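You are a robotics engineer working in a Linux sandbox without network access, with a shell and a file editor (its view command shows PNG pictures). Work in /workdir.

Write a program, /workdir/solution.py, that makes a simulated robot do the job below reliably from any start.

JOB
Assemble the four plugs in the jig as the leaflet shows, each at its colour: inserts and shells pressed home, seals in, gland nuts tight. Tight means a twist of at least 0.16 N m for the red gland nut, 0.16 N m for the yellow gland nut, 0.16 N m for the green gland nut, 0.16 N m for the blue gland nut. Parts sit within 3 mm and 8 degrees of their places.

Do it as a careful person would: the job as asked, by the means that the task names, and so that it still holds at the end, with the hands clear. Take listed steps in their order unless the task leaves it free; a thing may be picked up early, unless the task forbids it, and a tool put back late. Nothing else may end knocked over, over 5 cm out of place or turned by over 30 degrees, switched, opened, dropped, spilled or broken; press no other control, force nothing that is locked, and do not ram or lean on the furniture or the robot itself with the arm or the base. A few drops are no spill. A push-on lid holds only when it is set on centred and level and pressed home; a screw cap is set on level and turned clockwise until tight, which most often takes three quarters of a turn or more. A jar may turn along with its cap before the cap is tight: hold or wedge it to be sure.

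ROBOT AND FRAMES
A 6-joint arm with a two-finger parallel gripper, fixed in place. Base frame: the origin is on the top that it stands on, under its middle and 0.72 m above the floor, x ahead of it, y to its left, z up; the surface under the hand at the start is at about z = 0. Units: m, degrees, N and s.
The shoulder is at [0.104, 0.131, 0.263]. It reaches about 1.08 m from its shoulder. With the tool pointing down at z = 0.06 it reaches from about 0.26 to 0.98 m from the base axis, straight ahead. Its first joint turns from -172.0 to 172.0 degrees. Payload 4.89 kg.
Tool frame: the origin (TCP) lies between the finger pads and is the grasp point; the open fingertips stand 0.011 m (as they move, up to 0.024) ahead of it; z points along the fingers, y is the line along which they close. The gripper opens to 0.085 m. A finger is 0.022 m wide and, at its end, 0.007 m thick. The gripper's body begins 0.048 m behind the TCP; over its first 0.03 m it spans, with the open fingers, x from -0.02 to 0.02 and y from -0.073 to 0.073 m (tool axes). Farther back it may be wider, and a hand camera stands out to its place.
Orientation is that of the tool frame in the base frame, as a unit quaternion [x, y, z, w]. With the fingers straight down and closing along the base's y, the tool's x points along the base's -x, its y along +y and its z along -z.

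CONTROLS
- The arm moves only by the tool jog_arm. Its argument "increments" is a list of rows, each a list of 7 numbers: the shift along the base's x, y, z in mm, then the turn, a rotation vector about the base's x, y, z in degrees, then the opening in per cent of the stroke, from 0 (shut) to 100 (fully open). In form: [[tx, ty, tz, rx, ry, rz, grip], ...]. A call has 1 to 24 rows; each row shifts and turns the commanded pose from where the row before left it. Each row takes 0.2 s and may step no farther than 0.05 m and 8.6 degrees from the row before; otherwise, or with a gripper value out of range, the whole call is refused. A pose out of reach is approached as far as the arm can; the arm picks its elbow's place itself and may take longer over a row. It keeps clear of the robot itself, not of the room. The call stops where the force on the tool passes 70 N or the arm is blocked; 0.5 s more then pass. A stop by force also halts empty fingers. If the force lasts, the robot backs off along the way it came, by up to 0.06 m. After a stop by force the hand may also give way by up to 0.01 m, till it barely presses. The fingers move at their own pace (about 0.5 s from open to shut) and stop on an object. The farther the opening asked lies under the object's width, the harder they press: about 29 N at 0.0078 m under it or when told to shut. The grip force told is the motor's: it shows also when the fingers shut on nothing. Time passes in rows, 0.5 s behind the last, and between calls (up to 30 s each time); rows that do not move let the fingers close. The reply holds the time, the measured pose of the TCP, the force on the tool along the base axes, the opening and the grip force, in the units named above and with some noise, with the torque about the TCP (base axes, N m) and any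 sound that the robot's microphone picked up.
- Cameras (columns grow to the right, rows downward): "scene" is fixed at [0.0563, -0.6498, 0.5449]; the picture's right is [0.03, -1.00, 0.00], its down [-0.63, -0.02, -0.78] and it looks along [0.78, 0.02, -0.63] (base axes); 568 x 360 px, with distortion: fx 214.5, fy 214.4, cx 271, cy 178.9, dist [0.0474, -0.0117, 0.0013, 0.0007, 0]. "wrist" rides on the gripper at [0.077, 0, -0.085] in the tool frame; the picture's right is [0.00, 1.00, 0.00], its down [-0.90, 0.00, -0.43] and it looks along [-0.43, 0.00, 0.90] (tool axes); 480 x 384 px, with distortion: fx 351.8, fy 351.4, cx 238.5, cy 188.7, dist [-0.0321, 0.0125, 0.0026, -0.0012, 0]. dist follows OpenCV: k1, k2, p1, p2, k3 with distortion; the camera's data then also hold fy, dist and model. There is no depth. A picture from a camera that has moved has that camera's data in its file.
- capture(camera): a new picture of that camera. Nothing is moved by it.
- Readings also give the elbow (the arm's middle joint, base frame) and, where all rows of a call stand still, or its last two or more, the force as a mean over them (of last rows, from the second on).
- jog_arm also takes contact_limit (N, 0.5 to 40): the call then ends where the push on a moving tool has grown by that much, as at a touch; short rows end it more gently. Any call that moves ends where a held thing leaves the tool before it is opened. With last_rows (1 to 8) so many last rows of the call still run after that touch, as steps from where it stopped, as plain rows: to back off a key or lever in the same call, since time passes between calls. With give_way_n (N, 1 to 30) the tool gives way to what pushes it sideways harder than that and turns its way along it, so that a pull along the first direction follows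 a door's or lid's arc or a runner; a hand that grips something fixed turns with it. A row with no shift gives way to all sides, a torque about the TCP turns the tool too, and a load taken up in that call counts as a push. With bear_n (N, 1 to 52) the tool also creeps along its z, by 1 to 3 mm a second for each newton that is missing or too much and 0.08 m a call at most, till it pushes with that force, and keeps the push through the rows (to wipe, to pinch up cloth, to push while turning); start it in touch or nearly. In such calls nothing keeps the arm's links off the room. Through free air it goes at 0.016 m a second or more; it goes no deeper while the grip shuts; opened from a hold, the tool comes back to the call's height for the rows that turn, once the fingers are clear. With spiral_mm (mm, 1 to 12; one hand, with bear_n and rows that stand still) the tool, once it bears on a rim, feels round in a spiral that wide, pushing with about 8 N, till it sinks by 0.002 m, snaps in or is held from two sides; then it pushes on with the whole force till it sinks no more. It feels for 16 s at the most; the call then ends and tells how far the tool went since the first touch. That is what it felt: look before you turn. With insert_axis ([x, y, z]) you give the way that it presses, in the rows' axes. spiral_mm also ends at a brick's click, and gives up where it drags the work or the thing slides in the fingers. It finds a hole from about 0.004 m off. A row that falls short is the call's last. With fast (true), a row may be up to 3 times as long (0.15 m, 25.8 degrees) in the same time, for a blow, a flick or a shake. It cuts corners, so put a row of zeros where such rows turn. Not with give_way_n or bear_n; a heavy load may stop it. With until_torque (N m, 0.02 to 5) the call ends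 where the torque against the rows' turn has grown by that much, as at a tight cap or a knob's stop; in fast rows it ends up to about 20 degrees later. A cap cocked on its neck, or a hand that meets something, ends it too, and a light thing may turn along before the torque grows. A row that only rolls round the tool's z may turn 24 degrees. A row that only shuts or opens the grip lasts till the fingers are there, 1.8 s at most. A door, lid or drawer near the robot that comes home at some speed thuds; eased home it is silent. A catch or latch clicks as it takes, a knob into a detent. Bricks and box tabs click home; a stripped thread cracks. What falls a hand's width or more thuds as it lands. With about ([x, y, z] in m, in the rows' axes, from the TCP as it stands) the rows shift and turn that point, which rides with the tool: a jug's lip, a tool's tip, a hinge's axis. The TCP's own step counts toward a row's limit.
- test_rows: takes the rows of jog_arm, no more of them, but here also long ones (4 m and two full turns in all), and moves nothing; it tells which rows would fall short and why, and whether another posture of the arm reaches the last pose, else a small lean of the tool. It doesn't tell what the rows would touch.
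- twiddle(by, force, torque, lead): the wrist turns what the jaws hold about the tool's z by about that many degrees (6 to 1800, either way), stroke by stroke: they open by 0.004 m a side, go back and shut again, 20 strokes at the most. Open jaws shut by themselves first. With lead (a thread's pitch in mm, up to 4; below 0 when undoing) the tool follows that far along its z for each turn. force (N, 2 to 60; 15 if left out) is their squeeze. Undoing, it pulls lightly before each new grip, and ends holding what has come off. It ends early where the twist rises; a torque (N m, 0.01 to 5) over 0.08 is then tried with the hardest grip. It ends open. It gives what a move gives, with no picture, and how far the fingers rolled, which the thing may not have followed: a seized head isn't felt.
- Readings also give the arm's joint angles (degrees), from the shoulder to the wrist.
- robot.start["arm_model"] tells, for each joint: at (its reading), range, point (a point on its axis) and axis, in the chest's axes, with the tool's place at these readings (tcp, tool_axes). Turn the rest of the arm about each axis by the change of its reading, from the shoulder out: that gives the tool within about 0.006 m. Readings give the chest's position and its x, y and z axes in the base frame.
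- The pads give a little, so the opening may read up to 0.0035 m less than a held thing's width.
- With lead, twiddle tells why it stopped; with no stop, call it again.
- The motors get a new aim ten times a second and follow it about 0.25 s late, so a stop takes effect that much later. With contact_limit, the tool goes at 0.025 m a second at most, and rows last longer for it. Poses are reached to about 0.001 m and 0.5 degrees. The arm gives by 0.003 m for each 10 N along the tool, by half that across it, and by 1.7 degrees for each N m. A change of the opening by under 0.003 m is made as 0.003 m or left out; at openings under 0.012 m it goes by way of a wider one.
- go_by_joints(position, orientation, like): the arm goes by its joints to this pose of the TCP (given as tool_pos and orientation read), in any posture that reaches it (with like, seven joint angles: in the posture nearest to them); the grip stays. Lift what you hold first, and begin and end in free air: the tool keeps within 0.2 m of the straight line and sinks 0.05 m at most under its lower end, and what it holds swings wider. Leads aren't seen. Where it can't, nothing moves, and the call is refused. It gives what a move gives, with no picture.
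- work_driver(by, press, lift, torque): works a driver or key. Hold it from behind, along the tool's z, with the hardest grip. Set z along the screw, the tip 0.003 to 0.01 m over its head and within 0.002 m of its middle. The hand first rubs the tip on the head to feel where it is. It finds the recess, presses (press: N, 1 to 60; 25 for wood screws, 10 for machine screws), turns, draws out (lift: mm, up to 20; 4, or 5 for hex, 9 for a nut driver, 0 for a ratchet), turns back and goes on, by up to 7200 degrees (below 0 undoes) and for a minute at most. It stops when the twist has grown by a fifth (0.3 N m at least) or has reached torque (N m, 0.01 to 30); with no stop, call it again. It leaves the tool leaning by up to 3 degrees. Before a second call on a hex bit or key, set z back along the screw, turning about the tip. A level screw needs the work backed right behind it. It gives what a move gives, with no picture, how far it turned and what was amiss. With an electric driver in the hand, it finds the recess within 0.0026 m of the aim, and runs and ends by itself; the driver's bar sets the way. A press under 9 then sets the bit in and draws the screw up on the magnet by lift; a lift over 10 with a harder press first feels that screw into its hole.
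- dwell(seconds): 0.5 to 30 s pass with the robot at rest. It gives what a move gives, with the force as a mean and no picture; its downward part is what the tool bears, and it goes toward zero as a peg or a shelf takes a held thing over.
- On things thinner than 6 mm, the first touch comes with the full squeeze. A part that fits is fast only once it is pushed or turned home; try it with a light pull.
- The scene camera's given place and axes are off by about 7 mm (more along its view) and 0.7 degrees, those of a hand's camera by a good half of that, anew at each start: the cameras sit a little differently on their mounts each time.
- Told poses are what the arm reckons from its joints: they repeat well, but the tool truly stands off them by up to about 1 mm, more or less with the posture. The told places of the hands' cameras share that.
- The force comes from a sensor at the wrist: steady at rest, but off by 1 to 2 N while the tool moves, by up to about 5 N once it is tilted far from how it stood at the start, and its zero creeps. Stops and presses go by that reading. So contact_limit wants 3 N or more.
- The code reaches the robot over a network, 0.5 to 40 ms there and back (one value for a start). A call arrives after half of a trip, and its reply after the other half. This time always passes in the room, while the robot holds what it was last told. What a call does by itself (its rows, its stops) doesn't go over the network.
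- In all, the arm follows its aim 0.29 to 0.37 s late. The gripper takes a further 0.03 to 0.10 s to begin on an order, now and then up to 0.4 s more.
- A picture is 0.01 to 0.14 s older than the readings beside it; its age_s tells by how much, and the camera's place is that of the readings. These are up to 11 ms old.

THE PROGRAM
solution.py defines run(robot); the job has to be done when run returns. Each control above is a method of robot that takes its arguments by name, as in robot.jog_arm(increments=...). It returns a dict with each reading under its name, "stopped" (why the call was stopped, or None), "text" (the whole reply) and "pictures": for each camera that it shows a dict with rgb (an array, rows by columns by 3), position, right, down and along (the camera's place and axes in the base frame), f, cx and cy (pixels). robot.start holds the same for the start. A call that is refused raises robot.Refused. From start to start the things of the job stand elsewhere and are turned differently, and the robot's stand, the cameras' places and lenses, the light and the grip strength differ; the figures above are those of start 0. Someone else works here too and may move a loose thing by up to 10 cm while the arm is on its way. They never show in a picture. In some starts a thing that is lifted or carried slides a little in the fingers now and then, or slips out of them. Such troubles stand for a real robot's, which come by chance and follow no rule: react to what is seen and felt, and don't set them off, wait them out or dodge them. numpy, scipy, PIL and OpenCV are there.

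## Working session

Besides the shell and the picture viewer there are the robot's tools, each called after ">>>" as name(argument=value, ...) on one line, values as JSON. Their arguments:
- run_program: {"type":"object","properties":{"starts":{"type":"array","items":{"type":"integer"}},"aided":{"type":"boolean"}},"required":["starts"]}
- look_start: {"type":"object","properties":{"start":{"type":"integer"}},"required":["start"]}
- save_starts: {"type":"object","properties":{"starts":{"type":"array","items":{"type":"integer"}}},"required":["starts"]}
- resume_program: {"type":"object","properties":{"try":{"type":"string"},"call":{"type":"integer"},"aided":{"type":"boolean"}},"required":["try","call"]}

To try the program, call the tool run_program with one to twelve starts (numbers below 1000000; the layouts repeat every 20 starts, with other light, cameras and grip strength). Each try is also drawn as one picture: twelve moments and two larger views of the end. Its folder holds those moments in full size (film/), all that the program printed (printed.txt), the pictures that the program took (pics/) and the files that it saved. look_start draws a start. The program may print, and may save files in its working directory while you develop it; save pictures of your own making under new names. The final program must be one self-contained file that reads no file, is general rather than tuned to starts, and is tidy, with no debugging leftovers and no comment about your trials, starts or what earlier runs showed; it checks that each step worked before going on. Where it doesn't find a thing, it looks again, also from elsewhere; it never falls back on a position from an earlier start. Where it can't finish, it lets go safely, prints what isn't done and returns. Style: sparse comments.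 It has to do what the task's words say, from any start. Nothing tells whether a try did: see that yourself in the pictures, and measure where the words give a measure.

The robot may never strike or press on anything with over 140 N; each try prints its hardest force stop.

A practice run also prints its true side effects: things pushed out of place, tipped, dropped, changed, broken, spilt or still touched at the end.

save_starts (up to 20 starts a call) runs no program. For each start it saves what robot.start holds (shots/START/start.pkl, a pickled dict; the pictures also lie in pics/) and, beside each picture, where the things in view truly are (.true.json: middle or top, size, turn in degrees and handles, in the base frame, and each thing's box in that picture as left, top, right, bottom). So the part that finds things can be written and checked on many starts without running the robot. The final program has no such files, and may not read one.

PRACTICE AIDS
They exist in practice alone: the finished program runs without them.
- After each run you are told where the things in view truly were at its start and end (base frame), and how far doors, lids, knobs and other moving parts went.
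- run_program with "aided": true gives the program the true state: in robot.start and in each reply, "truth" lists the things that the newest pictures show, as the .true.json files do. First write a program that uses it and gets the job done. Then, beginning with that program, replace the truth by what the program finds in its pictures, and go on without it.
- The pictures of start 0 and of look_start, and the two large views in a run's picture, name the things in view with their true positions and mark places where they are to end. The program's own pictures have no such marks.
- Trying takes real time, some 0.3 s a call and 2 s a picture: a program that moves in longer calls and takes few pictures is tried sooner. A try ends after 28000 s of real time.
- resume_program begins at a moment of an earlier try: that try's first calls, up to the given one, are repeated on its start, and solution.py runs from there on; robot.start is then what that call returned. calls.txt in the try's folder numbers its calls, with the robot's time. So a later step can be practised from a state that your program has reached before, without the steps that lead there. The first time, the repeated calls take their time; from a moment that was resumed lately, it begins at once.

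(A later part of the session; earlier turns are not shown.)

```bash
cd /workdir && cat src/40_parts.py src/45_fit.py; cat dev.py
```

```text
# ---------------------------------------------------------------- the parts' shapes

RADIALS = rot_z(np.arange(0, 360, 15))[:, :, 0]


def spread(a, b, step=1.2):
    count = max(1, int(round(np.linalg.norm(b - a) / step)))
    return a + (np.arange(count)[:, None] + 0.5) / count * (b - a)


class Lathe:
    """A round solid; its section runs counter-clockwise through (radius, z)."""

    def __init__(self, section, x=0.0):
        self.section, self.offset = np.array(section, float), np.array([x, 0.0, 0.0])
        steps = np.roll(self.section, -1, 0) - self.section
        self.normals = unit(steps[:, ::-1] * [1, -1])
        self.map = np.zeros((480, 240), np.uint8)
        cv2.fillPoly(self.map, [((self.section + [0, 30]) * 8).round().astype(np.int32)], 1)
        rings = [RADIALS * r + z * UP + self.offset for r, z in self.section]
        self.pieces = [np.r_[a, b] for a, b, step in zip(rings, rings[1:], steps) if step[1] > 0]

    def inside(self, points):
        q = points - self.offset
        rows, columns = ((q[..., 2] + 30) * 8).round().astype(int), (np.hypot(q[..., 0], q[..., 1]) * 8).round().astype(int)
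        return self.map[rows.clip(0, 479), columns.clip(0, 239)] > 0

    def edges(self, eye):
        eye = eye - self.offset
        for i, ((r, z), normal) in enumerate(zip(self.section, self.normals)):
            if r > 0:
                count = int(2 * np.pi * r / 1.2)
                frames = rot_z(np.arange(count) * 360 / count)
                ring = frames[:, :, 0] * r + z * UP
                facing = [((frames[:, :, 0] * n[0] + n[1] * UP) * (eye - ring)).sum(1) for n in (self.normals[i - 1], normal)]
                shows = (facing[0] * facing[1] < 0) | (self.normals[i - 1] @ normal < 0.5)
                yield ring[shows] + self.offset, frames[shows, :, 1]
            if normal[0] > 0.05:
                cosine = (r - normal[1] * (eye[2] - z) / normal[0]) / max(np.hypot(*eye[:2]), 1e-6)
                for side in (-1, 1) if abs(cosine) < 1 else ():
                    radial = rot_z(bearing(eye) + side * np.degrees(np.arccos(cosine)))[:, 0]
                    a, b = (radial * radius + height * UP for radius, height in self.section[[i, (i + 1) % len(self.section)]])
                    yield spread(a, b) + self.offset, np.tile(unit(b - a), (len(spread(a, b)), 1))


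class Box:
    def __init__(self, centre, half):
        self.centre, self.half = np.array(centre, float), np.array(half, float)
        self.pieces = [self.centre + grid([-1, 1], [-1, 1], [-1, 1]) * self.half]

    def inside(self, points):
        return (np.abs(points - self.centre) < self.half).all(-1)

    def edges(self, eye):
        for a, b in itertools.combinations(self.pieces[0], 2):
            if np.count_nonzero(a - b) == 1:
                yield spread(a, b), np.tile(unit(b - a), (len(spread(a, b)), 1))


class Shape:
    """A part about the middle of its bounding box, z up as it sits in the plug."""

    def __init__(self, name, body, extras=()):
        self.name, self.body, self.solids = name, body, [body, *extras]
        self.pieces = [piece for solid in self.solids for piece in solid.pieces]
        self.hull = np.unique(np.concatenate(self.pieces).round(2), axis=0)
        self.radius = np.linalg.norm(self.hull, axis=1).max()
        self.width = 2 * self.hull[:, 0].max()
        self.half_height = round(self.hull[:, 2].max())
        self.middle = np.average([piece.mean(0) for piece in body.pieces], 0, [np.ptp(piece, axis=0).prod() for piece in body.pieces])

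    def edges(self, eye, solids=None):
        """Points of the outline and creases that show from the eye, with their directions."""
        points, directions = (np.concatenate(items) for items in zip(*(edge for solid in solids or self.solids for edge in solid.edges(eye))))
        sight = points[:, None] + unit(eye - points)[:, None] * np.r_[0.6, 1.2, np.arange(2, 46, 1.5)][:, None]
        outward = unit(points * [1, 1, 0]) * 0.15
        hidden = np.any([solid.inside(sight + outward[:, None]) for solid in self.solids], 0).any(1)
        return points[~hidden], directions[~hidden]


INSERT = Shape("insert", Lathe([(0, -2.6), (18.4, -2.6), (18.5, 1.3), (15.5, 1.3), (15.5, 11.9), (0, 11.9)]), [
    *(Lathe([(0, -22), (1, -22), (1.9, -20), (1.9, -2.6), (0, -2.6)], x) for x in (-PIN_X, PIN_X)),
    *(Box((x, 0, 16), (2.9, 3.95, 4.05)) for x in (-PIN_X, PIN_X)),
    *(Lathe([(0, 20), (2.15, 20), (2.15, 21.8), (0, 21.8)], x) for x in (-PIN_X, PIN_X)),
    Box((0, 0, 16.3), (0.75, 3.75, 4.4))])
SHELL = Shape("shell", Lathe([(16, -21.7), (18.45, -21.7), (18.7, -18), (18.7, 4.7), (17.7, 7.9), (12, 12), (10.1, 14.2),
                              (9.7, 21.7), (6.9, 21.7), (6.9, 8), (16, 2)]))
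NUT = Shape("gland nut", Lathe([(10, -10.6), (13.5, -10.6), (13.9, -7), (13.9, 7), (13, 11), (4.7, 11), (4.7, 8.3), (10, 8.3)]))
SEAL = Shape("seal", Lathe([(3.6, -8.6), (6.25, -8.6), (6.55, -6.5), (6.55, 6.5), (6.25, 8.6), (3.6, 8.6)]))
BLOCK = Shape("block", Box((0, 0, 0), (BLOCK_HALF, BLOCK_HALF, BLOCK_HEIGHT / 2)))


class Part:
    """A part; its pose is None while it is in the hand or not found."""

    def __init__(self, shape, colour):
        self.shape, self.colour = shape, colour
        self.pose, self.station, self.tries = None, None, 0
        self.rests, self.failed_grasps = [], []

    def __str__(self):
        return self.shape.name if self.shape is SEAL else f"{self.colour} {self.shape.name}"

    @property
    def centre(self):
        return self.pose.p

    def solids(self):
        return [self.pose.to_world(piece) for piece in self.shape.pieces]

    def hull(self):
        return self.pose.to_world(self.shape.hull)


# ---------------------------------------------------------------- finding parts in pictures

def edge_pixels(shape, pose, view, solids=None):
    """The shape's visible edge points, their pixels and their normals in the picture."""
    points, directions = shape.edges(pose.to_local(view.camera.p), solids)
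    pixels = view.project(pose.to_world(points))
    along = view.project(pose.to_world(points + directions)) - pixels
    keep = (sample(view.clear, pixels) > 0.99) & (np.linalg.norm(along, axis=1) > 0.3 * view.scale(pose.p))
    return points[keep], pixels[keep], unit(along[keep])[:, ::-1] * [1, -1]


def edge_profiles(view, pixels, normals, reach):
    """Offsets along the normals, and the contrast there."""
    offsets = np.arange(-np.ceil(2 * reach) - 1, np.ceil(2 * reach) + 2) / 2
    spots = pixels[:, None] + normals[:, None] * offsets[:, None]
    tones = sum(sample(view.tone, spots + normals[:, None, ::-1] * [side, -side]) for side in (-1, 0, 1)) / 3
    return offsets[1:-1], np.linalg.norm(tones[:, 2:] - tones[:, :-2], axis=-1)


def edge_support(shape, pose, views, solids=None):
    """The share of the shape's edges that the pictures bear out."""
    found = []
    for view in views:
        offsets, contrast = edge_profiles(view, *edge_pixels(shape, pose, view, solids)[1:], 2.5)
        near = contrast[:, np.abs(offsets) <= 0.5].max(1, initial=0)
        found.append(ramp(near, 0.15, 0.7) * ramp(near / (contrast.max(1, initial=0) + 1e-6), 0.5, 0.9))
    return np.concatenate(found).sum() / (sum(map(len, found)) + 10)


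def fit_edges(shape, pose, views, freedom, axes=None, reach=2.5, solids=None):
    """Moves the shape onto the pictures' edges. Freedom is how far it may shift (mm) and turn (degrees) in these axes."""
    axes = np.eye(3) if axes is None else axes
    start, x, freedom = pose, np.zeros(6), np.maximum(np.array(freedom, float), 1e-3)

    def moved(x):
        return Pose(from_rotvec(axes @ x[3:]) @ start.R, start.p + axes @ x[:3])

    for spread_mm in np.geomspace(reach, 0.2, 9):
        pose, nudged = moved(x), [moved(x + 0.1 * step) for step in np.eye(6)]
        normal_matrix, pull = np.diag(freedom ** -2), -x * freedom ** -2
        for view in views:
            width = max(spread_mm * view.scale(pose.p), 0.6)
            points, pixels, normals = edge_pixels(shape, pose, view, solids)
            offsets, contrast = edge_profiles(view, pixels, normals, 2.5 * width + 0.5)
            left, middle, right = contrast[:, :-2], contrast[:, 1:-1], contrast[:, 2:]
            peak = (middle >= left) & (middle > right)
            where = offsets[1:-1] + 0.25 * (left - right) / np.where(peak, left - 2 * middle + right, -1e9)
            chance = peak * ramp(middle, 0.15, 1.5) * np.exp(-0.5 * (where / width) ** 2)
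            errors = (chance * where).sum(1) / (chance.sum(1) + 1e-9)
            weights = chance.sum(1) / (chance.sum(1) + 0.25) / (3 * width) ** 2
            slopes = np.array([((view.project(other.to_world(points)) - pixels) * normals).sum(1) / 0.1 for other in nudged])
            normal_matrix += (slopes * weights) @ slopes.T
            pull += (slopes * weights) @ errors
        x = x + np.linalg.solve(normal_matrix, pull)
    return moved(x)


def slide(shape, colour, pose, views, shifts):
    """The pose after the shift at which the body's edges lie best on the rim of something of this colour."""
    score = 0
    for view in views:
        _, pixels, normals = edge_pixels(shape, pose, view, [shape.body])
        moves = (view.project(pose.p + shifts) - view.project(pose.p))[:, None]
        step = normals * max(0.7, 0.6 * view.scale(pose.p))
        contrast = np.linalg.norm(sample(view.tone, pixels + moves + step) - sample(view.tone, pixels + moves - step), axis=-1)
        inward = unit(view.project(pose.to_world(shape.middle)) - pixels) * 1.5 * view.scale(pose.p)
        tinted = sample(view.shade(colour), pixels + moves + inward)
        score += (ramp(contrast, 0.2, 1.5) * (0.4 + tinted)).sum(1) / (len(pixels) + 10)
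    return pose.shifted(shifts[np.argmax(score)])


class Blot:
    """The patch of one colour that a view shows round a point."""

    def __init__(self, view, colour, point, radius):
        self.view = view
        scale = view.scale(point)
        self.zoom = min(1.0, 28 / (radius * scale))
        half = int(1.3 * radius * scale * self.zoom) + 3
        self.corner = view.project(point) - half / self.zoom
        pixels = self.corner + grid(*2 * [np.arange(2 * half + 1)]).reshape(2 * half + 1, -1, 2)[..., ::-1] / self.zoom
        others = np.max([sample(view.shade(other), pixels) for other in COLOURS if other != colour], 0)
        clear = sample(view.clear, pixels) > 0.5
        mask = (sample(view.shade(colour), pixels) > 0.5) & clear
        labels = ndimage.label(ndimage.binary_fill_holes(ndimage.binary_closing(mask, iterations=1)))[0]
        distance = np.linalg.norm(pixels - view.project(point), axis=-1) / (radius * scale)
        counts = np.bincount(labels[distance < 0.6], minlength=2)[1:]
        self.mask = np.isin(labels, 1 + np.flatnonzero(counts > 0.2 * counts.max())) & (distance < 1.3)
        self.counts = clear & ((others < 0.5) | self.mask)
        self.whole = clear[distance < 0.9].mean()
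        self.centre = pixels[self.mask].mean(0) if self.mask.any() else view.project(point)

    def draw(self, pose, pieces, grow):
        drawn = np.zeros(self.mask.shape, np.uint8)
        for piece in pieces:
            outline = (self.view.project(pose.to_world(piece)) - self.corner) * self.zoom
            outline += grow * unit(outline - outline.mean(0))
            cv2.fillConvexPoly(drawn, cv2.convexHull((outline * 16).round().astype(np.int32)), 1, shift=4)
        return drawn > 0

    def overlap(self, shape, pose, with_metal=False):
        counts = self.counts
        if with_metal:
            counts = counts & ~self.draw(pose, shape.pieces[len(shape.body.pieces):], 0.5)
        drawn = self.draw(pose, shape.body.pieces, -0.5)
        return (drawn & self.mask & counts).sum() / max(((drawn | self.mask) & counts).sum(), 1)


def crossing(views, pixels, near):
    """The point where the pixels' rays meet."""
    matrix, vector = 0.003 * np.eye(3), 0.003 * near
    for view, pixel in zip(views, pixels):
        ray = view.rays(pixel)
        across = np.eye(3) - np.outer(ray, ray)
        matrix, vector = matrix + across, vector + across @ view.camera.p
    return np.linalg.solve(matrix, vector)


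def sightings(views, colours, cells):
    """For each colour, the cells on which the views agree that something of that colour stands there."""
    seen, votes = np.zeros(cells.shape[:-1]), {colour: np.zeros(cells.shape[:-1]) for colour in colours}
    for view in views:
        pixels = view.project(cells)
        weight = sample(view.clear, pixels) * ramp(np.linalg.norm(cells - view.camera.p, axis=-1), 750, 450)
        seen += weight
        for colour in colours:
            votes[colour] += weight * sample(view.shade(colour), pixels)
    found = {}
    for colour in colours:
        blur = 0.8 if colour == "black" else 1.8
        share = ndimage.gaussian_filter(votes[colour] / np.maximum(seen, 1.3), (0, blur, blur))
        peaks = (share == ndimage.maximum_filter(share, (5, 5 * blur + 1, 5 * blur + 1))) & (share > 0.3)
        found[colour] = cells[peaks][np.argsort(-share[peaks])]
    return found


def best_views(views, point, radius, count=4):
    """Near views that show the point whole, from different sides."""
    rim = point + radius * np.r_[np.eye(3), -np.eye(3)]
    left = [view for view in views if view.at(view.clear, rim).mean() > 0.6]
    chosen = []
    while left and len(chosen) < count:
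        def cost(view):
            sight = view.camera.p - point
            alike = max((unit(sight) @ unit(other.camera.p - point) for other in chosen), default=0)
            return np.linalg.norm(sight) * (2 - view.at(view.clear, rim).min() + ramp(alike, 0.85, 1))
        chosen.append(min(left, key=cost))
        left.remove(chosen[-1])
    return chosen


SURE, LIKELY = 0.8, 0.66
TILTS = np.array([rot_z(heading) @ rot_y(tilt) for tilt in (0, 49, 78, 106, 142, 180) for heading in np.arange(0, 360 if tilt % 180 else 1, 24)])


def rest_gap(shape, pose):
    """How far a pose is from resting on the bench, the block or the jig."""
    low = pose.to_world(shape.hull)[:, 2].min()
    if shape is INSERT and -1 < low < 25 and slant(pose.axis) < 60:
        return 0.0
    return max(min(abs(low), abs(low - 25)) - 1.5, 0.0)


def blots_of(colour, point, radius, views):
    for _ in range(3):
        blots = [Blot(view, colour, point, max(radius, 12)) for view in views]
        whole = [blot for blot in blots if blot.whole > 0.97 and blot.mask.any()] or blots
        point = crossing([blot.view for blot in whole], [blot.centre for blot in whole], point)
    return point, blots


def likeness(shape, colour, pose, views):
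    """How well the pictures show this part in this pose, up to 1."""
    blots = [Blot(view, colour, pose.to_world(shape.middle), max(shape.radius, 12)) for view in views]
    overlaps = [blot.overlap(shape, pose, with_metal=True) for blot in blots]
    return 0.25 * (np.mean(overlaps) + max(overlaps)) + 0.5 * edge_support(shape, pose, views)


def polish(shape, pose, views, tilt):
    pose = fit_edges(shape, pose, views, [4, 4, 4, tilt, tilt, 0], pose.R, 1.5, [shape.body])
    return fit_edges(shape, settle_spin(shape, pose, views), views, [3, 3, 3, 5, 5, 10 * (shape is INSERT)], pose.R, 1.2)


def recognise(shape, colour, point, views, upright_only=False):
    """The pose in which the shape best explains what is seen near a point, and how well (up to 1)."""
    views = best_views(views, point, shape.radius)
    if len(views) < 2:
        return 0.0, None

    def merit(pose):
        return likeness(shape, colour, pose, views) - 0.02 * min(rest_gap(shape, pose), 8) + 0.015 * (slant(pose.axis) < 12)

    def judged(pose):
        # A nut has the same outline both ways round.
        twins = [polish(shape, Pose(pose.R @ rot_y(180), pose.p), views, 4)] if shape is NUT else []
        return max(((merit(option), option) for option in [pose] + twins), key=first)

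    span = np.arange(-8, 8.1, 1.0)
    standing = Pose(np.eye(3), [*point[:2], shape.half_height])
    results = [judged(polish(shape, slide(shape, colour, standing, views, grid(span, span, [0, 5] if shape is INSERT else [0])), views, 4))]
    if results[0][0] > SURE or upright_only:
        return results[0]
    point, blots = blots_of(colour, point, shape.radius, views)

    def overlap(pose):
        return np.mean([blot.overlap(shape, pose) for blot in blots])

    guesses = [Pose(R, point - R @ shape.middle) for R in TILTS]
    scores = np.array([overlap(pose) - 0.005 * min(rest_gap(shape, pose), 8) for pose in guesses])
    tried = []
    for i in np.argsort(-scores):
        if scores[i] < max(0.45, scores.max() - 0.15) or len(tried) == 5 or max(results, key=first)[0] > SURE:
            break
        if all(guesses[i].axis @ axis < 0.85 for axis in tried):
            tried.append(guesses[i].axis)
            results.append(judged(polish(shape, climb(overlap, guesses[i], shape.middle, tilting=i > 0), views, 15 if i else 4)))
    return max(results, key=first)


def climb(score, pose, pivot, tilting):
    best = score(pose)
    for size in (2.0, 1.0, 1.0):
        for step in np.r_[np.eye(5), -np.eye(5)] * size:
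            if tilting or not step[3:].any():
                R = pose.R @ from_rotvec(4 * np.append(step[3:], 0))
                other = Pose(R, pose.p + (pose.R - R) @ pivot + step[:3])
                value = score(other)
                if value > best:
                    best, pose = value, other
    return pose


def settle_spin(shape, pose, views):
    """Turns an insert about its axis till its pins and terminals match."""
    if shape is not INSERT:
        return pose
    options = [Pose(pose.R @ rot_z(spin), pose.p) for spin in np.arange(0, 180, 7.5)]
    return max(options, key=lambda option: edge_support(INSERT, option, views, INSERT.solids[1:]))
"""Development wrapper: logs what the program does."""
import sys,pickle,time,traceback
import numpy as np
np.set_printoptions(precision=1,suppress=True,linewidth=170)
LOG=None
def say(*a):
    global LOG
    if LOG is None: LOG=open('log.txt','w')
    print(*a,file=LOG,flush=True)
class Spy:
    def __init__(s,robot):
        s.r=robot; s.start=robot.start; s.Refused=robot.Refused; s.last=robot.start; s.n=0; s.f=open('shots.pkl','wb'); s.tag=''; s.t0=time.time(); s.truth=robot.start.get('truth')
    def __getattr__(s,name):
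        def call(**k):
            s.n+=1
            try: r=getattr(s.r,name)(**k)
            except s.Refused as e: say(s.n,name,'REFUSED',e); raise
            if name=='capture':
                s.truth=r.get('truth',s.truth)
                pickle.dump(dict(n=s.n,tag=s.tag,pictures=r['pictures'],truth=r.get('truth'),**{q:s.last[q] for q in('tool_pos','orientation','opening')}),s.f); s.f.flush()
                say(s.n,'capture',s.tag)
            elif name=='test_rows':
                if 'would fall short' in r: say(s.n,'test_rows short:',str(r['would fall short'])[:200])
            else:
                s.last=r
                std=('time','tool_pos','orientation','force','wrist_torque','opening','grasp_force','joint angles','elbow','joints allow','chest','mean force')
                ex=' / '.join(l for l in r['text'].split('\n') if not l.startswith(std))
                say(s.n,f"t={r['time']:.0f}",name[:3],len(k.get('increments',[])),{a:b for a,b in k.items() if a not in('increments','like','position','orientation')} or '',np.array(r['tool_pos'])*1000,'F',r['force'],'T',r['wrist_torque'],'gap',round(r['opening']*1000,1),r['grasp_force'],'j6',r['joint angles'][-1],ex[:250])
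            return r
        return call
def load(path):
    out=[]
    with open(path,'rb') as f:
        while True:
            try: out.append(pickle.load(f))
            except EOFError: return out
def short(x):
    import lib
    if isinstance(x,lib.Pose):
        return f"<{x.p[0]:.1f} {x.p[1]:.1f} {x.p[2]:.1f} tilt {lib.slant(x.axis):.1f} x@{lib.bearing(x.R[:,0]):.0f}>"
    if isinstance(x,(float,np.floating)): return f"{x:.2f}"
    if isinstance(x,(lib.Part,str,bool,np.bool_,int)) or x is None: return str(x)
    if isinstance(x,lib.Shape): return x.name
    if isinstance(x,tuple): return '('+', '.join(short(y) for y in x)+')'
    return '.'
def watch(lib,spy):
    """Logs entry and exit of the main steps."""
    import cv2,os
    def wrap(owner,name,after=None):
        f=getattr(owner,name,None)
        if f is None: return
        def g(*a,**k):
            spy.tag=name; say('>>',name,*[short(x) for x in a[1:]],'call',spy.n)
            try: r=f(*a,**k)
            except lib.Trouble as e:
                say('!!',name,e)
                if name in('carry',) and 'no place' in str(e): dump(a[0])
                raise
            except Exception:
                say('!!! EXC',name,traceback.format_exc()[-500:]); raise
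            finally:
                if after:
                    try: after(*a)
                    except Exception as e: say('   (watch failed)',repr(e))
            if name=='reach' and (r is None or (lib.slant(a[1].pose.axis)>30 and a[1].rests)): dump(a[0],a[1])
            if r is not None and short(r)!='.': say('<<',name,short(r))
            return r
        setattr(owner,name,g)
    def dump(h,part=None):
        b=h.bench; P=lambda p:p and (p.R,p.p)
        pickle.dump(dict(leaflet=P(b.leaflet),leaflet_half=b.leaflet_half,jig=P(b.jig),block=P(b.block),carved=b.carved.astype('f2'),parts=[(P(p.pose),p.station) for p in b.parts],part=b.parts.index(part or h.pilot.held),aim=P(h.arm.aim),in_hand=P(h.pilot.in_hand),width=h.width,rests=[P(x) for x in (part or h.pilot.held).rests],tries=(part or h.pilot.held).tries),open(f'state_{spy.n}.pkl','wb')); say('== dumped',spy.n)
    def truth_of(part,pose):
        key={'gland nut':'nut'}.get(part.shape.name,part.shape.name)
        ts=[t for t in spy.truth or [] if t['name'].endswith(key) and (key=='seal' or t['name'].startswith(part.colour))]
        if not ts or pose is None: return ''
        t=min(ts,key=lambda t:np.linalg.norm(np.array(t['centre'])*1000-pose.p))
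        return f"err {pose.p-np.array(t['centre'])*1000} true tilt {t['tilt']}"+(f" dyaw {lib.wrap(lib.bearing(pose.R[:,0])-t['yaw'],180):.1f}" if key=='insert' and t['tilt']<10 else '')
    picture=lib.Arm.picture
    def keep(a,*x,**k): a.last_view=picture(a,*x,**k); return a.last_view
    lib.Arm.picture=keep
    def ready(j): P=lambda p:(p.R,p.p); pickle.dump(dict(jig=P(j.bench.jig),mount=P(j.arm.mount),told=P(j.arm.told_mount)),open('meta2.pkl','wb')); say('== leaflet',j.bench.frame.to_local(j.bench.leaflet.p),j.bench.leaflet_half)
    wrap(lib.Job,'get_ready',ready)
    def located(s,part): say('== located',part,short(part.pose),truth_of(part,part.pose))
    def held(s):
        v=s.arm.last_view; part=s.pilot.held; h=s.pilot.in_hand; pose=v.tool@h
        say('== in hand',h.p,f'lean {np.degrees(np.arctan2(h.axis[0],-h.axis[2])):.1f}',round(float(lib.likeness(part.shape,part.colour,pose,[v])),2),truth_of(part,pose))
        im=np.ascontiguousarray(np.clip(v.rgb[:,:,::-1]*1.2,0,255).astype(np.uint8))
        for p in v.project(pose.to_world(part.shape.edges(pose.to_local(v.camera.p))[0])): cv2.circle(im,(int(p[0]*16),int(p[1]*16)),10,(255,255,255),-1,cv2.LINE_AA,4)
        cv2.imwrite(f'hold_{spy.n:04d}.jpg',im)
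    def taken(s,*a):
        for p in s.parts:
            if p.pose is None or lib.slant(p.pose.axis)>10: say('== stock',p,short(p.pose))
    wrap(lib.Stock,'locate',located); wrap(lib.Stock,'take',taken); wrap(lib.Handler,'check_hold',held)
    def moved(s,part,view): say('== hover',part,round(float(lib.likeness(part.shape,part.colour,part.pose,s.masked([view],part))),2),truth_of(part,part.pose))
    wrap(lib.Stock,'has_moved',moved)
    for n in('reach','nudge','pick','carry','set_down','fit','feed','press','let_go','push','put_away'): wrap(lib.Handler,n)
    for n in('plan','twist_out','free') if hasattr(lib,'Corkscrew') else (): wrap(lib.Corkscrew,n)
    for n in('tighten','run_down','wring','reseat'): wrap(lib.Wrench,n)
    for n in('move_on','recover','install','fasten','take_off'): wrap(lib.Job,n)
def drops(lib,spy,count=5,shapes=None):
    """Practice only: lets some parts fall on the way, to rehearse finding and righting them."""
    rng=np.random.default_rng(int(abs(sum(spy.start['pictures']['scene']['rgb'][::7,::7].ravel().tolist())))%100000)
    names=[(s,c) for s in shapes or ('insert','shell','seal','gland nut') for c in lib.COLOURS]
    todo=[names[i] for i in rng.permutation(len(names))[:count]]; say('== to drop',todo)
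    go=lib.Pilot.go
    def dropping(s,goal,gap=None):
        part=s.held
        key=part and next((k for k in todo if k[0]==part.shape.name and part.colour in(k[1],'black')),None)
        if not key or spy.tag=='put_away': return go(s,goal,gap)
        todo.remove(key); arm=s.arm
        way=s.way_to(goal,arm.gap) or []
        if way: arm.follow(way[:max(1,int(len(way)*rng.uniform(0.05,0.7)))])
        if rng.random()<0.7:
            for _ in range(10):
                R=lib.turn(lib.rot_z(rng.uniform(0,360))[:,0],rng.uniform(25,55))@arm.aim.R
                if go(s,lib.Pose(R,np.r_[arm.aim.p[:2],max(arm.aim.p[2],85)])): break
        say('== DROP',part,arm.aim.p); arm.set_gap(arm.gap+14)
        raise lib.Trouble('practice drop')
    lib.Pilot.go=dropping
```

```bash
cd /workdir && ls runs/063 runs/063/* | head -60; f=$(find runs/063 -name log.txt | head -1); cut -c1-260 $f | grep -v capture | head -150
```

```text
ls: cannot access 'runs/063': No such file or directory
ls: cannot access 'runs/063/*': No such file or directory
find: ‘runs/063’: No such file or directory
```

```bash
cd /workdir && ls; ls runs | tail -20
```

```text
__pycache__
base.py
build.sh
dev.py
dev_main.py
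ed.py
exp.py
lg.sh
lib.py
off.py
par.sh
pics
runs
shots
solution.py
src
start0
tmp
057_start235
057_start236
057_start237
057_start238
057_start239
057_start240
057_start241
058_start12
059_start242
059_start243
059_start244
059_start245
059_start246
059_start247
059_start248
059_start249
060_start12
061_start12
062_start12
063_start12
```

```bash
cd /workdir && ls runs/063_start12 | head -50; cut -c1-250 runs/063_start12/log.txt | grep -v capture | head -130
```

```text
calls.txt
e_004.jpg
e_010.jpg
e_016.jpg
e_020.jpg
e_023.jpg
e_026.jpg
e_029.jpg
e_032.jpg
e_035.jpg
e_038.jpg
e_045.jpg
e_052.jpg
e_055.jpg
e_058.jpg
e_061.jpg
e_064.jpg
e_067.jpg
e_071.jpg
e_077.jpg
e_083.jpg
e_086.jpg
e_091.jpg
e_095.jpg
e_097.jpg
e_102.jpg
e_106.jpg
e_109.jpg
e_114.jpg
e_118.jpg
e_121.jpg
e_126.jpg
e_133.jpg
e_136.jpg
e_142.jpg
e_146.jpg
e_150.jpg
e_155.jpg
film
film.png
log.txt
pics
printed.txt
shots.pkl
solution.py
1 t=2 jog 8  [ 270.6 -266.2  204.4] F [0.6, -0.5, 1.1] T [0.02, 0.07, 0.0] gap 41.6 0.0 j6 -11.0 
2 t=4 jog 3  [ 211.2 -206.8   95. ] F [0.4, -0.5, 1.4] T [0.0, 0.04, -0.02] gap 41.6 0.0 j6 -18.2 
3 t=5 go_ 0  [ 210.2 -207.    93.8] F [0.5, -0.7, 1.6] T [0.02, 0.03, -0.01] gap 41.6 0.1 j6 -18.3 
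TRUTH 4 start [ 208. -202.   28.] (94.0, 0) F [ 0.5 -0.7  1.6] T [0.02, 0.03, -0.01] gap 41.6 tip [ 207.2 -201.5   71.9]
5 t=7 jog 4 {'contact_limit': 5} [ 210.6 -206.3   54.5] F [0.5, -0.6, 0.7] T [0.03, 0.03, -0.01] gap 41.6 0.1 j6 -18.2 
6 t=8 jog 2  [ 210.6 -206.3   54.7] F [0.2, 0.3, 0.8] T [-0.07, 0.02, 0.0] gap 30.8 30.8 j6 -18.1 
7 t=10 jog 5  [ 236.5 -228.7   54.6] F [-0.4, 0.0, 0.6] T [-0.03, 0.03, -0.07] gap 30.8 30.1 j6 -14.4 
8 t=11 jog 2  [ 236.5 -228.8   54.6] F [0.4, -0.3, 0.7] T [-0.01, 0.03, -0.02] gap 44.3 0.0 j6 -14.4 
9 t=13 jog 5  [ 236.4 -228.4   99.7] F [0.8, -0.7, 0.9] T [0.07, 0.07, 0.0] gap 44.3 0.0 j6 -14.4 
TRUTH 10 dragged [ 234. -224.   28.] (94.0, 0) F [ 0.8 -0.7  0.9] T [0.07, 0.07, 0.0] gap 44.3 tip [ 233.4 -222.9   77.8]
11 t=14 jog 4  [ 234.2 -227.    82.2] F [0.5, 0.5, 0.3] T [-0.05, 0.07, -0.01] gap 41.6 0.0 j6 8.9 
12 t=16 jog 4 {'contact_limit': 5} [ 234.2 -226.4   50.3] F [0.0, 0.4, 0.2] T [-0.07, 0.01, 0.0] gap 41.6 0.1 j6 8.6 
13 t=18 jog 2  [ 234.2 -226.3   50.3] F [0.3, 0.1, 0.3] T [-0.03, 0.05, 0.0] gap 41.6 0.1 j6 8.6 
14 t=19 jog 4 {'contact_limit': 3} [ 234.4 -227.4   46.3] F [0.6, -0.2, 0.4] T [0.03, 0.11, 0.01] gap 41.6 0.0 j6 8.6 stopped in row 4: the force on the tool changed by as much as was asked; the commanded pose now lies on the row's line, as far along
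15 t=20 jog 2  [ 234.2 -227.3   47.5] F [0.1, 0.9, 0.3] T [-0.06, 0.03, 0.01] gap 36.7 29.9 j6 8.6 stops so far: 1, the hardest at 70 N / stopped in row 2: the force on the tool passed its limit at 70 N (the readings are from after the stop); the com
TRUTH 16 gripped [ 234. -225.   28.] (94.0, 0) F [-0.4  0.4  0. ] T [-0.06, 0.03, 0.01] gap 36.7 tip [ 234.2 -227.4   24.7]
17 t=21 jog 1  [ 234.2 -227.4   47.3] F [0.0, 2.6, 7.3] T [0.07, 0.15, -0.08] gap 36.7 30.1 j6 8.6 stops so far: 1, the hardest at 70 N
18 t=22 jog 1  [ 234.2 -227.4   47.3] F [0.3, 3.0, 14.3] T [-0.03, 0.06, -0.06] gap 36.7 30.1 j6 8.6 stops so far: 1, the hardest at 70 N
19 t=23 jog 1  [ 235.  -227.4   47.2] F [-5.5, 2.8, 12.6] T [-0.04, -0.73, -0.03] gap 36.7 30.0 j6 9.6 stops so far: 1, the hardest at 70 N
TRUTH 20    th 2 [ 235. -225.   28.] (94.0, 0) F [-6.   2.3 12.3] T [-0.04, -0.73, -0.03] gap 36.7 tip [ 234.7 -227.5   24.4]
21 t=24 jog 1  [ 236.1 -227.6   48. ] F [-3.7, 2.5, 10.9] T [-0.09, -0.69, 0.0] gap 36.7 30.7 j6 11.8 stops so far: 1, the hardest at 70 N
22 t=25 jog 1  [ 237.2 -227.1   49.4] F [-1.0, 1.7, 11.1] T [-0.03, -0.29, 0.02] gap 35.1 30.5 j6 14.6 stops so far: 1, the hardest at 70 N
TRUTH 23    th 6 [ 234. -224.   28.] (93.0, 1) F [-1.5  1.2 10.8] T [-0.03, -0.29, 0.02] gap 35.1 tip [ 234.9 -227.2   26.7]
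24 t=26 jog 1  [ 237.6 -227.    49.6] F [-4.2, 2.0, 11.3] T [-0.01, -0.77, -0.03] gap 35.1 30.3 j6 15.5 stops so far: 1, the hardest at 70 N
25 t=27 jog 1  [ 239.1 -227.4   50.7] F [-5.2, 2.2, 11.0] T [-0.11, -1.03, 0.07] gap 35.1 29.8 j6 17.1 stops so far: 1, the hardest at 70 N
TRUTH 26    th 10 [ 235. -225.   29.] (94.0, 1) F [-5.7  1.7 10.7] T [-0.11, -1.03, 0.07] gap 35.1 tip [ 235.8 -227.6   28.1]
27 t=28 jog 1  [ 240.1 -227.5   51.8] F [-4.6, 2.4, 11.3] T [-0.1, -0.92, 0.04] gap 35.1 30.7 j6 19.1 stops so far: 1, the hardest at 70 N
28 t=29 jog 1  [ 240.6 -227.6   51.7] F [-3.5, 1.3, 10.4] T [-0.08, -0.83, 0.04] gap 35.6 30.2 j6 20.7 stops so far: 1, the hardest at 70 N
TRUTH 29    th 14 [ 235. -225.   28.] (94.0, 2) F [-4.   0.8 10.1] T [-0.08, -0.83, 0.04] gap 35.6 tip [ 235.8 -227.8   29.4]
30 t=30 jog 1  [ 242.3 -227.6   52.1] F [-5.6, 1.1, 11.1] T [-0.11, -0.93, -0.01] gap 35.6 30.8 j6 23.0 stops so far: 1, the hardest at 70 N
31 t=31 jog 1  [ 243.4 -227.5   52.9] F [-5.9, 1.4, 11.3] T [-0.08, -0.91, -0.04] gap 35.6 30.4 j6 24.8 stops so far: 1, the hardest at 70 N
TRUTH 32    th 18 [ 236. -225.   29.] (94.0, 4) F [-6.4  0.9 11. ] T [-0.08, -0.91, -0.04] gap 35.6 tip [ 236.9 -227.8   31. ]
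33 t=32 jog 1  [ 244.3 -227.7   53.4] F [-5.3, 0.7, 10.1] T [-0.05, -0.82, -0.02] gap 35.6 30.8 j6 26.6 stops so far: 1, the hardest at 70 N
34 t=33 jog 1  [ 245.6 -227.7   53.6] F [-4.8, 1.5, 10.9] T [-0.06, -0.85, -0.03] gap 35.6 31.1 j6 28.4 stops so far: 1, the hardest at 70 N
TRUTH 35    th 22 [ 236. -225.   29.] (94.0, 5) F [-5.3  1.  10.6] T [-0.06, -0.85, -0.03] gap 35.6 tip [ 237.6 -228.    32.2]
36 t=34 jog 1  [ 245.9 -227.7   53.9] F [-1.9, 1.0, 6.3] T [-0.05, -0.65, -0.07] gap 35.6 30.6 j6 28.6 stops so far: 1, the hardest at 70 N
37 t=36 jog 11  [ 234.6 -227.8   55.8] F [0.7, 0.5, 3.8] T [0.06, 0.34, -0.03] gap 31.3 27.3 j6 9.1 stops so far: 1, the hardest at 70 N
TRUTH 38 returned [ 235. -225.   29.] (93.0, 2) F [0.2 0.  3.5] T [0.06, 0.34, -0.03] gap 31.3 tip [ 234.4 -227.9   33. ]
39 t=37 jog 1  [ 234.5 -227.7   55.9] F [0.5, -0.1, -1.6] T [0.03, 0.2, -0.01] gap 31.3 27.0 j6 8.8 stops so far: 1, the hardest at 70 N
40 t=39 jog 2  [ 235.4 -227.6   56.5] F [0.3, 0.1, 0.5] T [-0.01, 0.03, -0.01] gap 43.5 0.1 j6 8.9 stops so far: 1, the hardest at 70 N
41 t=40 jog 3  [ 234.2 -227.    50.9] F [-0.3, 0.5, 0.3] T [-0.07, -0.05, 0.0] gap 43.5 0.1 j6 8.8 stops so far: 1, the hardest at 70 N
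42 t=41 go_ 0  [ 234.2 -226.9   50.9] F [0.1, 0.3, 0.2] T [-0.04, -0.01, 0.0] gap 43.5 0.2 j6 8.8 stops so far: 1, the hardest at 70 N
43 t=42 jog 2 {'contact_limit': 4} [ 234.5 -227.    47.7] F [0.4, 0.4, -0.1] T [-0.05, 0.05, 0.0] gap 43.5 0.1 j6 8.8 stops so far: 1, the hardest at 70 N
44 t=43 jog 2  [ 234.5 -226.9   47.8] F [0.3, -0.9, 0.5] T [0.01, -0.04, -0.03] gap 36.7 30.9 j6 8.8 stops so far: 1, the hardest at 70 N
TRUTH 45 gripped [ 234. -224.   29.] (93.0, 2) F [-0.2 -1.4  0.2] T [0.01, -0.04, -0.03] gap 36.7 tip [ 234.4 -226.9   25. ]
46 t=45 jog 1  [ 234.2 -226.6   47.5] F [-0.1, 0.1, 0.6] T [0.15, 0.09, 0.0] gap 36.7 30.6 j6 8.5 stops so far: 2, the hardest at 70 N / stopped in row 1: the force on the tool passed its limit at 70 N (the readings are from after the stop); the comm
47 t=45 jog 1  [ 234.3 -227.    47.3] F [-0.1, -0.5, 0.1] T [0.13, 0.06, -0.01] gap 36.7 30.9 j6 8.7 stops so far: 3, the hardest at 70 N / stopped in row 1: the force on the tool passed its limit at 70 N (the readings are from after the stop); the c
48 t=46 jog 1  [ 234.3 -227.    47.2] F [-0.6, 2.6, 10.4] T [0.18, 0.1, 0.01] gap 36.7 30.7 j6 8.7 stops so far: 3, the hardest at 70 N
49 t=47 jog 1  [ 234.3 -227.    47.2] F [-0.5, 1.6, 9.6] T [0.17, 0.07, -0.01] gap 36.7 30.8 j6 8.6 stops so far: 3, the hardest at 70 N
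50 t=48 jog 1  [ 234.3 -227.    47.2] F [-1.1, 3.1, 17.7] T [0.2, -0.01, -0.04] gap 36.7 30.3 j6 8.6 stops so far: 3, the hardest at 70 N
51 t=49 jog 1  [ 234.6 -226.9   47.3] F [-3.4, 2.2, 14.0] T [0.13, -0.81, 0.03] gap 36.7 30.7 j6 9.3 stops so far: 3, the hardest at 70 N
TRUTH 52    th 2 [ 234. -224.   29.] (94.0, 2) F [-3.9  1.7 13.7] T [0.13, -0.81, 0.03] gap 36.7 tip [ 234.3 -227.    24.5]
53 t=50 jog 1  [ 235.5 -226.9   47.7] F [-5.1, 3.0, 16.9] T [-0.08, -0.83, 0.05] gap 36.7 30.7 j6 11.3 stops so far: 3, the hardest at 70 N
54 t=51 jog 1  [ 236.7 -227.1   48.6] F [-4.8, 3.3, 16.6] T [-0.03, -0.85, -0.04] gap 36.7 30.2 j6 13.5 stops so far: 3, the hardest at 70 N
TRUTH 55    th 6 [ 235. -224.   29.] (94.0, 1) F [-5.3  2.8 16.3] T [-0.03, -0.85, -0.04] gap 36.7 tip [ 234.9 -227.3   25.9]
56 t=52 jog 1  [ 238.  -227.    49.7] F [-3.3, 2.6, 14.5] T [-0.02, -0.51, -0.04] gap 35.6 30.7 j6 15.9 stops so far: 3, the hardest at 70 N
57 t=52 jog 1  [ 238.7 -226.8   49.9] F [-5.4, 2.9, 16.6] T [-0.03, -1.05, -0.02] gap 35.6 31.6 j6 17.4 stops so far: 3, the hardest at 70 N
TRUTH 58    th 10 [ 235. -224.   29.] (94.0, 1) F [-5.9  2.4 16.3] T [-0.03, -1.05, -0.02] gap 35.6 tip [ 235.3 -227.1   27.4]
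59 t=53 jog 1  [ 239.7 -226.9   50.8] F [-4.2, 2.7, 13.6] T [0.02, -1.0, -0.06] gap 35.6 31.1 j6 19.0 stops so far: 3, the hardest at 70 N
60 t=54 jog 1  [ 240.7 -227.1   51.2] F [-3.5, 1.8, 13.8] T [-0.05, -0.98, -0.07] gap 35.6 30.3 j6 21.1 stops so far: 3, the hardest at 70 N
TRUTH 61    th 14 [ 235. -224.   30.] (94.0, 2) F [-4.   1.3 13.5] T [-0.05, -0.98, -0.07] gap 35.6 tip [ 235.8 -227.3   28.9]
62 t=55 jog 1  [ 241.7 -226.9   52. ] F [-4.4, 2.3, 14.3] T [-0.04, -1.05, -0.09] gap 35.9 31.6 j6 23.1 stops so far: 3, the hardest at 70 N
63 t=56 jog 1  [ 242.2 -226.9   52.3] F [-3.1, 2.6, 14.2] T [-0.13, -0.97, -0.04] gap 35.9 30.3 j6 24.8 stops so far: 3, the hardest at 70 N
TRUTH 64    th 18 [ 236. -224.   31.] (94.0, 5) F [-3.6  2.1 13.9] T [-0.13, -0.97, -0.04] gap 35.9 tip [ 235.8 -227.1   30.4]
65 t=57 jog 1  [ 243.7 -226.8   52.9] F [-4.3, 2.3, 13.9] T [-0.05, -1.06, -0.04] gap 35.9 30.3 j6 26.8 stops so far: 3, the hardest at 70 N
66 t=58 jog 1  [ 244.6 -227.2   53.3] F [-5.4, 2.1, 13.0] T [-0.06, -0.97, 0.01] gap 35.9 30.2 j6 28.3 stops so far: 3, the hardest at 70 N
TRUTH 67    th 22 [ 236. -225.   32.] (94.0, 7) F [-5.9  1.6 12.7] T [-0.06, -0.97, 0.01] gap 35.9 tip [ 236.6 -227.5   31.9]
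68 t=59 jog 1  [ 244.8 -227.2   53.5] F [-4.4, 1.7, 9.9] T [-0.04, -0.87, 0.0] gap 35.9 31.1 j6 28.6 stops so far: 3, the hardest at 70 N
69 t=60 jog 1  [ 245.2 -227.    54.1] F [-2.8, 0.8, 6.5] T [-0.04, -0.67, -0.03] gap 35.9 31.0 j6 28.9 stops so far: 3, the hardest at 70 N
70 t=63 jog 11  [ 234.2 -227.7   55.4] F [-0.6, -0.1, -0.2] T [0.06, 0.24, -0.04] gap 35.9 30.2 j6 9.3 stops so far: 3, the hardest at 70 N
TRUTH 71 returned [ 233. -225.   33.] (94.0, 13) F [-1.1 -0.6 -0.5] T [0.06, 0.24, -0.04] gap 35.9 tip [ 234.  -227.7   32.6]
72 t=64 jog 2  [ 234.2 -227.7   55.4] F [0.7, 0.2, 0.2] T [-0.02, 0.09, -0.01] gap 44.3 0.1 j6 8.8 stops so far: 3, the hardest at 70 N
73 t=65 jog 2  [ 234.5 -227.8   51.3] F [0.4, 0.2, 0.9] T [-0.03, 0.06, 0.0] gap 44.3 0.1 j6 8.8 stops so far: 3, the hardest at 70 N
74 t=66 go_ 0  [ 233.8 -226.7   50.4] F [0.4, 0.4, 0.5] T [-0.05, 0.04, 0.0] gap 44.3 0.0 j6 8.8 stops so far: 3, the hardest at 70 N
75 t=67 jog 2 {'contact_limit': 4} [ 233.9 -227.    47.4] F [0.3, 0.1, 0.4] T [-0.01, 0.04, 0.0] gap 44.3 0.0 j6 8.8 stops so far: 3, the hardest at 70 N
76 t=68 jog 2  [ 233.9 -227.1   47.4] F [-0.6, 6.4, 19.0] T [0.06, 0.16, -0.07] gap 36.5 30.6 j6 8.9 stops so far: 3, the hardest at 70 N
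TRUTH 77 gripped [ 234. -225.   32.] (94.0, 12) F [-1.1  5.9 18.7] T [0.06, 0.16, -0.07] gap 36.5 tip [ 233.9 -227.1   24.6]
78 t=69 jog 1  [ 233.8 -226.9   47.9] F [0.6, 0.2, -2.2] T [-0.02, 0.1, -0.04] gap 36.5 31.0 j6 8.9 stops so far: 3, the hardest at 70 N
79 t=70 jog 1  [ 233.7 -226.8   47.7] F [0.5, 1.0, 0.2] T [-0.02, 0.16, -0.04] gap 36.5 30.8 j6 8.8 stops so far: 3, the hardest at 70 N
80 t=71 jog 1  [ 233.8 -226.9   47.2] F [-0.4, 2.2, 8.7] T [-0.03, 0.01, -0.04] gap 36.5 30.5 j6 8.8 stops so far: 3, the hardest at 70 N
81 t=72 jog 1  [ 233.7 -226.9   47.1] F [-0.8, 3.7, 16.0] T [0.05, 0.03, -0.03] gap 36.5 30.4 j6 8.8 stops so far: 3, the hardest at 70 N
82 t=75 jog 11  [ 245.5 -227.5   53.3] F [-5.5, 1.1, 9.4] T [-0.09, -0.86, -0.01] gap 35.1 30.9 j6 28.6 stops so far: 3, the hardest at 70 N
TRUTH 83 lifted [ 239. -226.   36.] (95.0, 1) F [-6.   0.6  9.1] T [-0.09, -0.86, -0.01] gap 35.1 tip [ 237.4 -227.8   32. ]
84 t=76 jog 1  [ 245.6 -227.5   53.3] F [-2.7, -0.7, 8.2] T [-0.08, -0.67, -0.02] gap 35.1 30.6 j6 28.8 stops so far: 3, the hardest at 70 N
85 t=79 jog 11  [ 235.6 -226.8   53.7] F [0.3, 0.1, -1.3] T [0.06, 0.16, -0.03] gap 35.1 31.0 j6 9.3 stops so far: 3, the hardest at 70 N
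TRUTH 86 returned [ 235. -225.   35.] (95.0, 19) F [-0.2 -0.4 -1.6] T [0.06, 0.16, -0.03] gap 35.1 tip [ 235.5 -226.8   30.9]
87 t=80 jog 2  [ 235.5 -227.3   54.2] F [0.3, -0.2, 0.3] T [0.05, 0.03, -0.01] gap 44.0 0.0 j6 9.2 stops so far: 3, the hardest at 70 N
88 t=81 jog 2  [ 234.8 -227.4   50.4] F [0.9, 0.0, 0.5] T [0.0, 0.11, 0.0] gap 44.0 0.1 j6 9.1 stops so far: 3, the hardest at 70 N
89 t=82 jog 2 {'contact_limit': 4} [ 234.9 -227.2   47.4] F [0.3, 0.4, 0.1] T [-0.06, 0.03, -0.01] gap 44.0 0.0 j6 9.1 stops so far: 3, the hardest at 70 N
90 t=84 jog 2  [ 234.8 -227.    47.5] F [-1.2, 4.5, 10.6] T [-0.07, -0.06, -0.08] gap 35.1 30.9 j6 9.1 stops so far: 3, the hardest at 70 N
TRUTH 91 gripped [ 235. -224.   35.] (95.0, 19) F [-1.7  4.  10.3] T [-0.07, -0.06, -0.08] gap 35.1 tip [ 234.7 -226.9   24.7]
92 t=84 jog 1  [ 234.8 -227.1   47.4] F [-0.1, 1.6, 6.6] T [0.02, 0.04, -0.04] gap 35.1 30.5 j6 9.1 stops so far: 3, the hardest at 70 N
93 t=85 jog 1  [ 234.7 -227.1   47.4] F [-0.8, 3.4, 15.4] T [-0.01, -0.01, -0.04] gap 35.1 30.9 j6 9.0 stops so far: 3, the hardest at 70 N
94 t=88 jog 11  [ 246.5 -227.6   53.3] F [0.3, 0.7, 6.6] T [-0.04, -0.69, -0.14] gap 35.1 30.6 j6 28.8 stops so far: 3, the hardest at 70 N
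TRUTH 95 lifted [ 241. -225.   39.] (95.0, 3) F [-0.2  0.2  6.3] T [-0.04, -0.69, -0.14] gap 35.1 tip [ 238.5 -227.9   32. ]
96 t=91 jog 11  [ 235.7 -226.9   53.7] F [-0.1, 0.5, -1.4] T [0.0, 0.05, -0.03] gap 35.1 30.8 j6 8.9 stops so far: 3, the hardest at 70 N
TRUTH 97 returned [ 236. -224.   39.] (95.0, 23) F [-0.6  0.  -1.7] T [0.0, 0.05, -0.03] gap 35.1 tip [ 235.7 -226.8   30.9]
98 t=92 jog 2  [ 235.5 -227.1   54.5] F [0.4, 0.4, 0.5] T [-0.05, 0.04, -0.01] gap 44.0 0.0 j6 8.9 stops so far: 3, the hardest at 70 N
99 t=94 jog 2  [ 234.8 -227.2   50.8] F [0.1, -0.2, 0.1] T [0.03, 0.0, -0.01] gap 44.0 0.2 j6 8.7 stops so far: 3, the hardest at 70 N
100 t=95 jog 2 {'contact_limit': 4} [ 234.7 -227.1   47.9] F [0.3, 0.1, 0.2] T [0.0, 0.03, -0.01] gap 44.0 0.1 j6 8.7 stops so far: 3, the hardest at 70 N
101 t=96 jog 2  [ 234.6 -227.    48.1] F [-0.5, 0.8, 0.2] T [-0.08, -0.06, 0.0] gap 35.1 30.7 j6 8.7 stops so far: 3, the hardest at 70 N
TRUTH 102 gripped [ 235. -224.   38.] (95.0, 24) F [-1.   0.3 -0.1] T [-0.08, -0.06, 0.0] gap 35.1 tip [ 234.5 -226.9   25.3]
103 t=97 jog 1  [ 234.6 -226.9   47.4] F [-1.4, 1.8, 4.6] T [0.14, -0.05, 0.02] gap 35.1 30.5 j6 8.6 stops so far: 3, the hardest at 70 N
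104 t=98 jog 1  [ 234.6 -226.9   47.2] F [-0.5, 2.8, 14.6] T [0.06, 0.03, -0.02] gap 35.1 30.4 j6 8.6 stops so far: 3, the hardest at 70 N
105 t=101 jog 11  [ 245.8 -227.8   53.4] F [-3.1, -0.1, 9.5] T [-0.09, -0.63, -0.29] gap 35.1 30.4 j6 29.2 stops so far: 3, the hardest at 70 N
TRUTH 106 lifted [ 243. -225.   43.] (95.0, 4) F [-3.6 -0.6  9.2] T [-0.09, -0.63, -0.29] gap 35.1 tip [ 237.6 -228.    32.1]
107 t=102 jog 1  [ 246.  -227.9   53.5] F [-1.1, -3.1, 6.3] T [-0.05, -0.45, -0.25] gap 35.1 31.0 j6 29.4 stops so far: 3, the hardest at 70 N
108 t=105 jog 11  [ 235.6 -227.2   54.9] F [-0.3, 0.5, -1.6] T [0.05, 0.0, 0.0] gap 35.1 30.8 j6 8.6 stops so far: 3, the hardest at 70 N
TRUTH 109 returned [ 236. -224.   44.] (96.0, 25) F [-0.8  0.  -1.9] T [0.05, 0.0, 0.0] gap 35.1 tip [ 235.6 -227.2   32.1]
110 t=106 jog 2  [ 235.6 -227.2   54.9] F [0.2, 0.0, 0.2] T [0.01, 0.0, -0.02] gap 43.5 0.0 j6 8.7 stops so far: 3, the hardest at 70 N
111 t=107 jog 2  [ 234.6 -227.5   50.7] F [0.5, 0.1, 0.6] T [-0.03, 0.06, -0.01] gap 43.5 0.2 j6 8.4 stops so far: 3, the hardest at 70 N
112 t=108 jog 2 {'contact_limit': 4} [ 234.4 -227.3   47.7] F [0.2, 0.0, 0.6] T [-0.01, 0.01, 0.0] gap 43.5 0.1 j6 8.4 stops so far: 3, the hardest at 70 N
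113 t=110 jog 2  [ 234.4 -227.3   48. ] F [-0.1, -0.1, 0.4] T [0.07, 0.04, 0.0] gap 34.8 30.7 j6 8.4 stops so far: 3, the hardest at 70 N
TRUTH 114 gripped [ 235. -224.   42.] (96.0, 27) F [-0.6 -0.6  0.1] T [0.07, 0.04, 0.0] gap 34.8 tip [ 234.4 -227.3   25.2]
115 t=110 jog 1  [ 234.3 -227.3   47.5] F [-1.1, 1.7, 7.3] T [0.05, -0.09, -0.01] gap 34.8 30.6 j6 8.3 stops so far: 3, the hardest at 70 N
116 t=111 jog 1  [ 234.3 -227.3   47.4] F [-0.9, 2.8, 13.7] T [-0.03, -0.08, 0.03] gap 34.8 31.4 j6 8.3 stops so far: 3, the hardest at 70 N
117 t=114 jog 11  [ 245.1 -226.9   53.8] F [-3.5, 0.4, 9.8] T [-0.08, -0.1, -0.07] gap 34.8 30.8 j6 29.5 stops so far: 3, the hardest at 70 N
TRUTH 118 lifted [ 244. -224.   48.] (94.0, 7) F [-4.  -0.1  9.5] T [-0.08, -0.1, -0.07] gap 34.8 tip [ 236.6 -227.    32.6]
119 t=115 jog 1  [ 245.1 -227.    53.8] F [-1.0, 0.4, 5.2] T [-0.07, -0.18, -0.04] gap 34.8 30.8 j6 29.4 stops so far: 3, the hardest at 70 N
120 t=118 jog 11  [ 235.5 -227.1   55.3] F [0.5, 0.2, -0.1] T [-0.02, 0.05, -0.01] gap 34.8 30.6 j6 9.1 stops so far: 3, the hardest at 70 N
TRUTH 121 returned [ 236. -224.   49.] (95.0, 28) F [ 0.  -0.3 -0.4] T [-0.02, 0.05, -0.01] gap 34.8 tip [ 235.4 -227.1   32.5]
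122 t=119 jog 2  [ 235.5 -227.1   55.3] F [0.5, 0.0, 0.2] T [0.01, 0.05, -0.01] gap 44.3 0.0 j6 9.1 stops so far: 3, the hardest at 70 N
123 t=120 jog 2  [ 234.3 -227.    50.3] F [0.3, 0.1, 0.3] T [-0.01, 0.02, 0.0] gap 44.3 0.1 j6 8.9 stops so far: 3, the hardest at 70 N
124 t=122 jog 2 {'contact_limit': 4} [ 234.2 -227.1   47.5] F [0.5, 0.0, 0.3] T [0.0, 0.06, 0.01] gap 44.3 0.0 j6 8.9 stops so far: 3, the hardest at 70 N
125 t=123 jog 2  [ 234.5 -227.1   48. ] F [1.5, -3.0, 6.5] T [-0.19, -0.04, 0.01] gap 22.7 1.2 j6 8.7 stops so far: 3, the hardest at 70 N
TRUTH 126 gripped [ 219. -105.   18.] (129.0, 106) F [ 1.  -3.5  6.2] T [-0.19, -0.04, 0.01] gap 22.7 tip [ 234.5 -227.1   25.2]
127 t=124 jog 1  [ 234.7 -227.2   48.3] F [-0.4, 0.4, 0.2] T [-0.03, -0.05, 0.0] gap 22.4 0.0 j6 8.7 stops so far: 4, the hardest at 70 N / stopped in row 1: the force on the tool passed its limit at 70 N (the readings are from after the stop); the c
128 t=125 jog 1  [ 234.9 -227.7   48. ] F [-0.2, 6.1, 22.6] T [0.13, 0.2, -0.03] gap 22.4 0.8 j6 8.8 stops so far: 4, the hardest at 70 N
129 t=126 jog 1  [ 234.9 -227.6   48. ] F [0.3, -1.2, 1.2] T [0.01, 0.0, -0.01] gap 22.4 0.0 j6 8.8 stops so far: 5, the hardest at 70 N / stopped in row 1: the force on the tool passed its limit at 70 N (the readings are from after the stop); the co
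130 t=127 jog 1  [ 234.9 -227.6   48. ] F [0.3, 1.1, 7.8] T [-0.03, 0.03, 0.02] gap 22.4 0.0 j6 8.8 stops so far: 5, the hardest at 70 N
```

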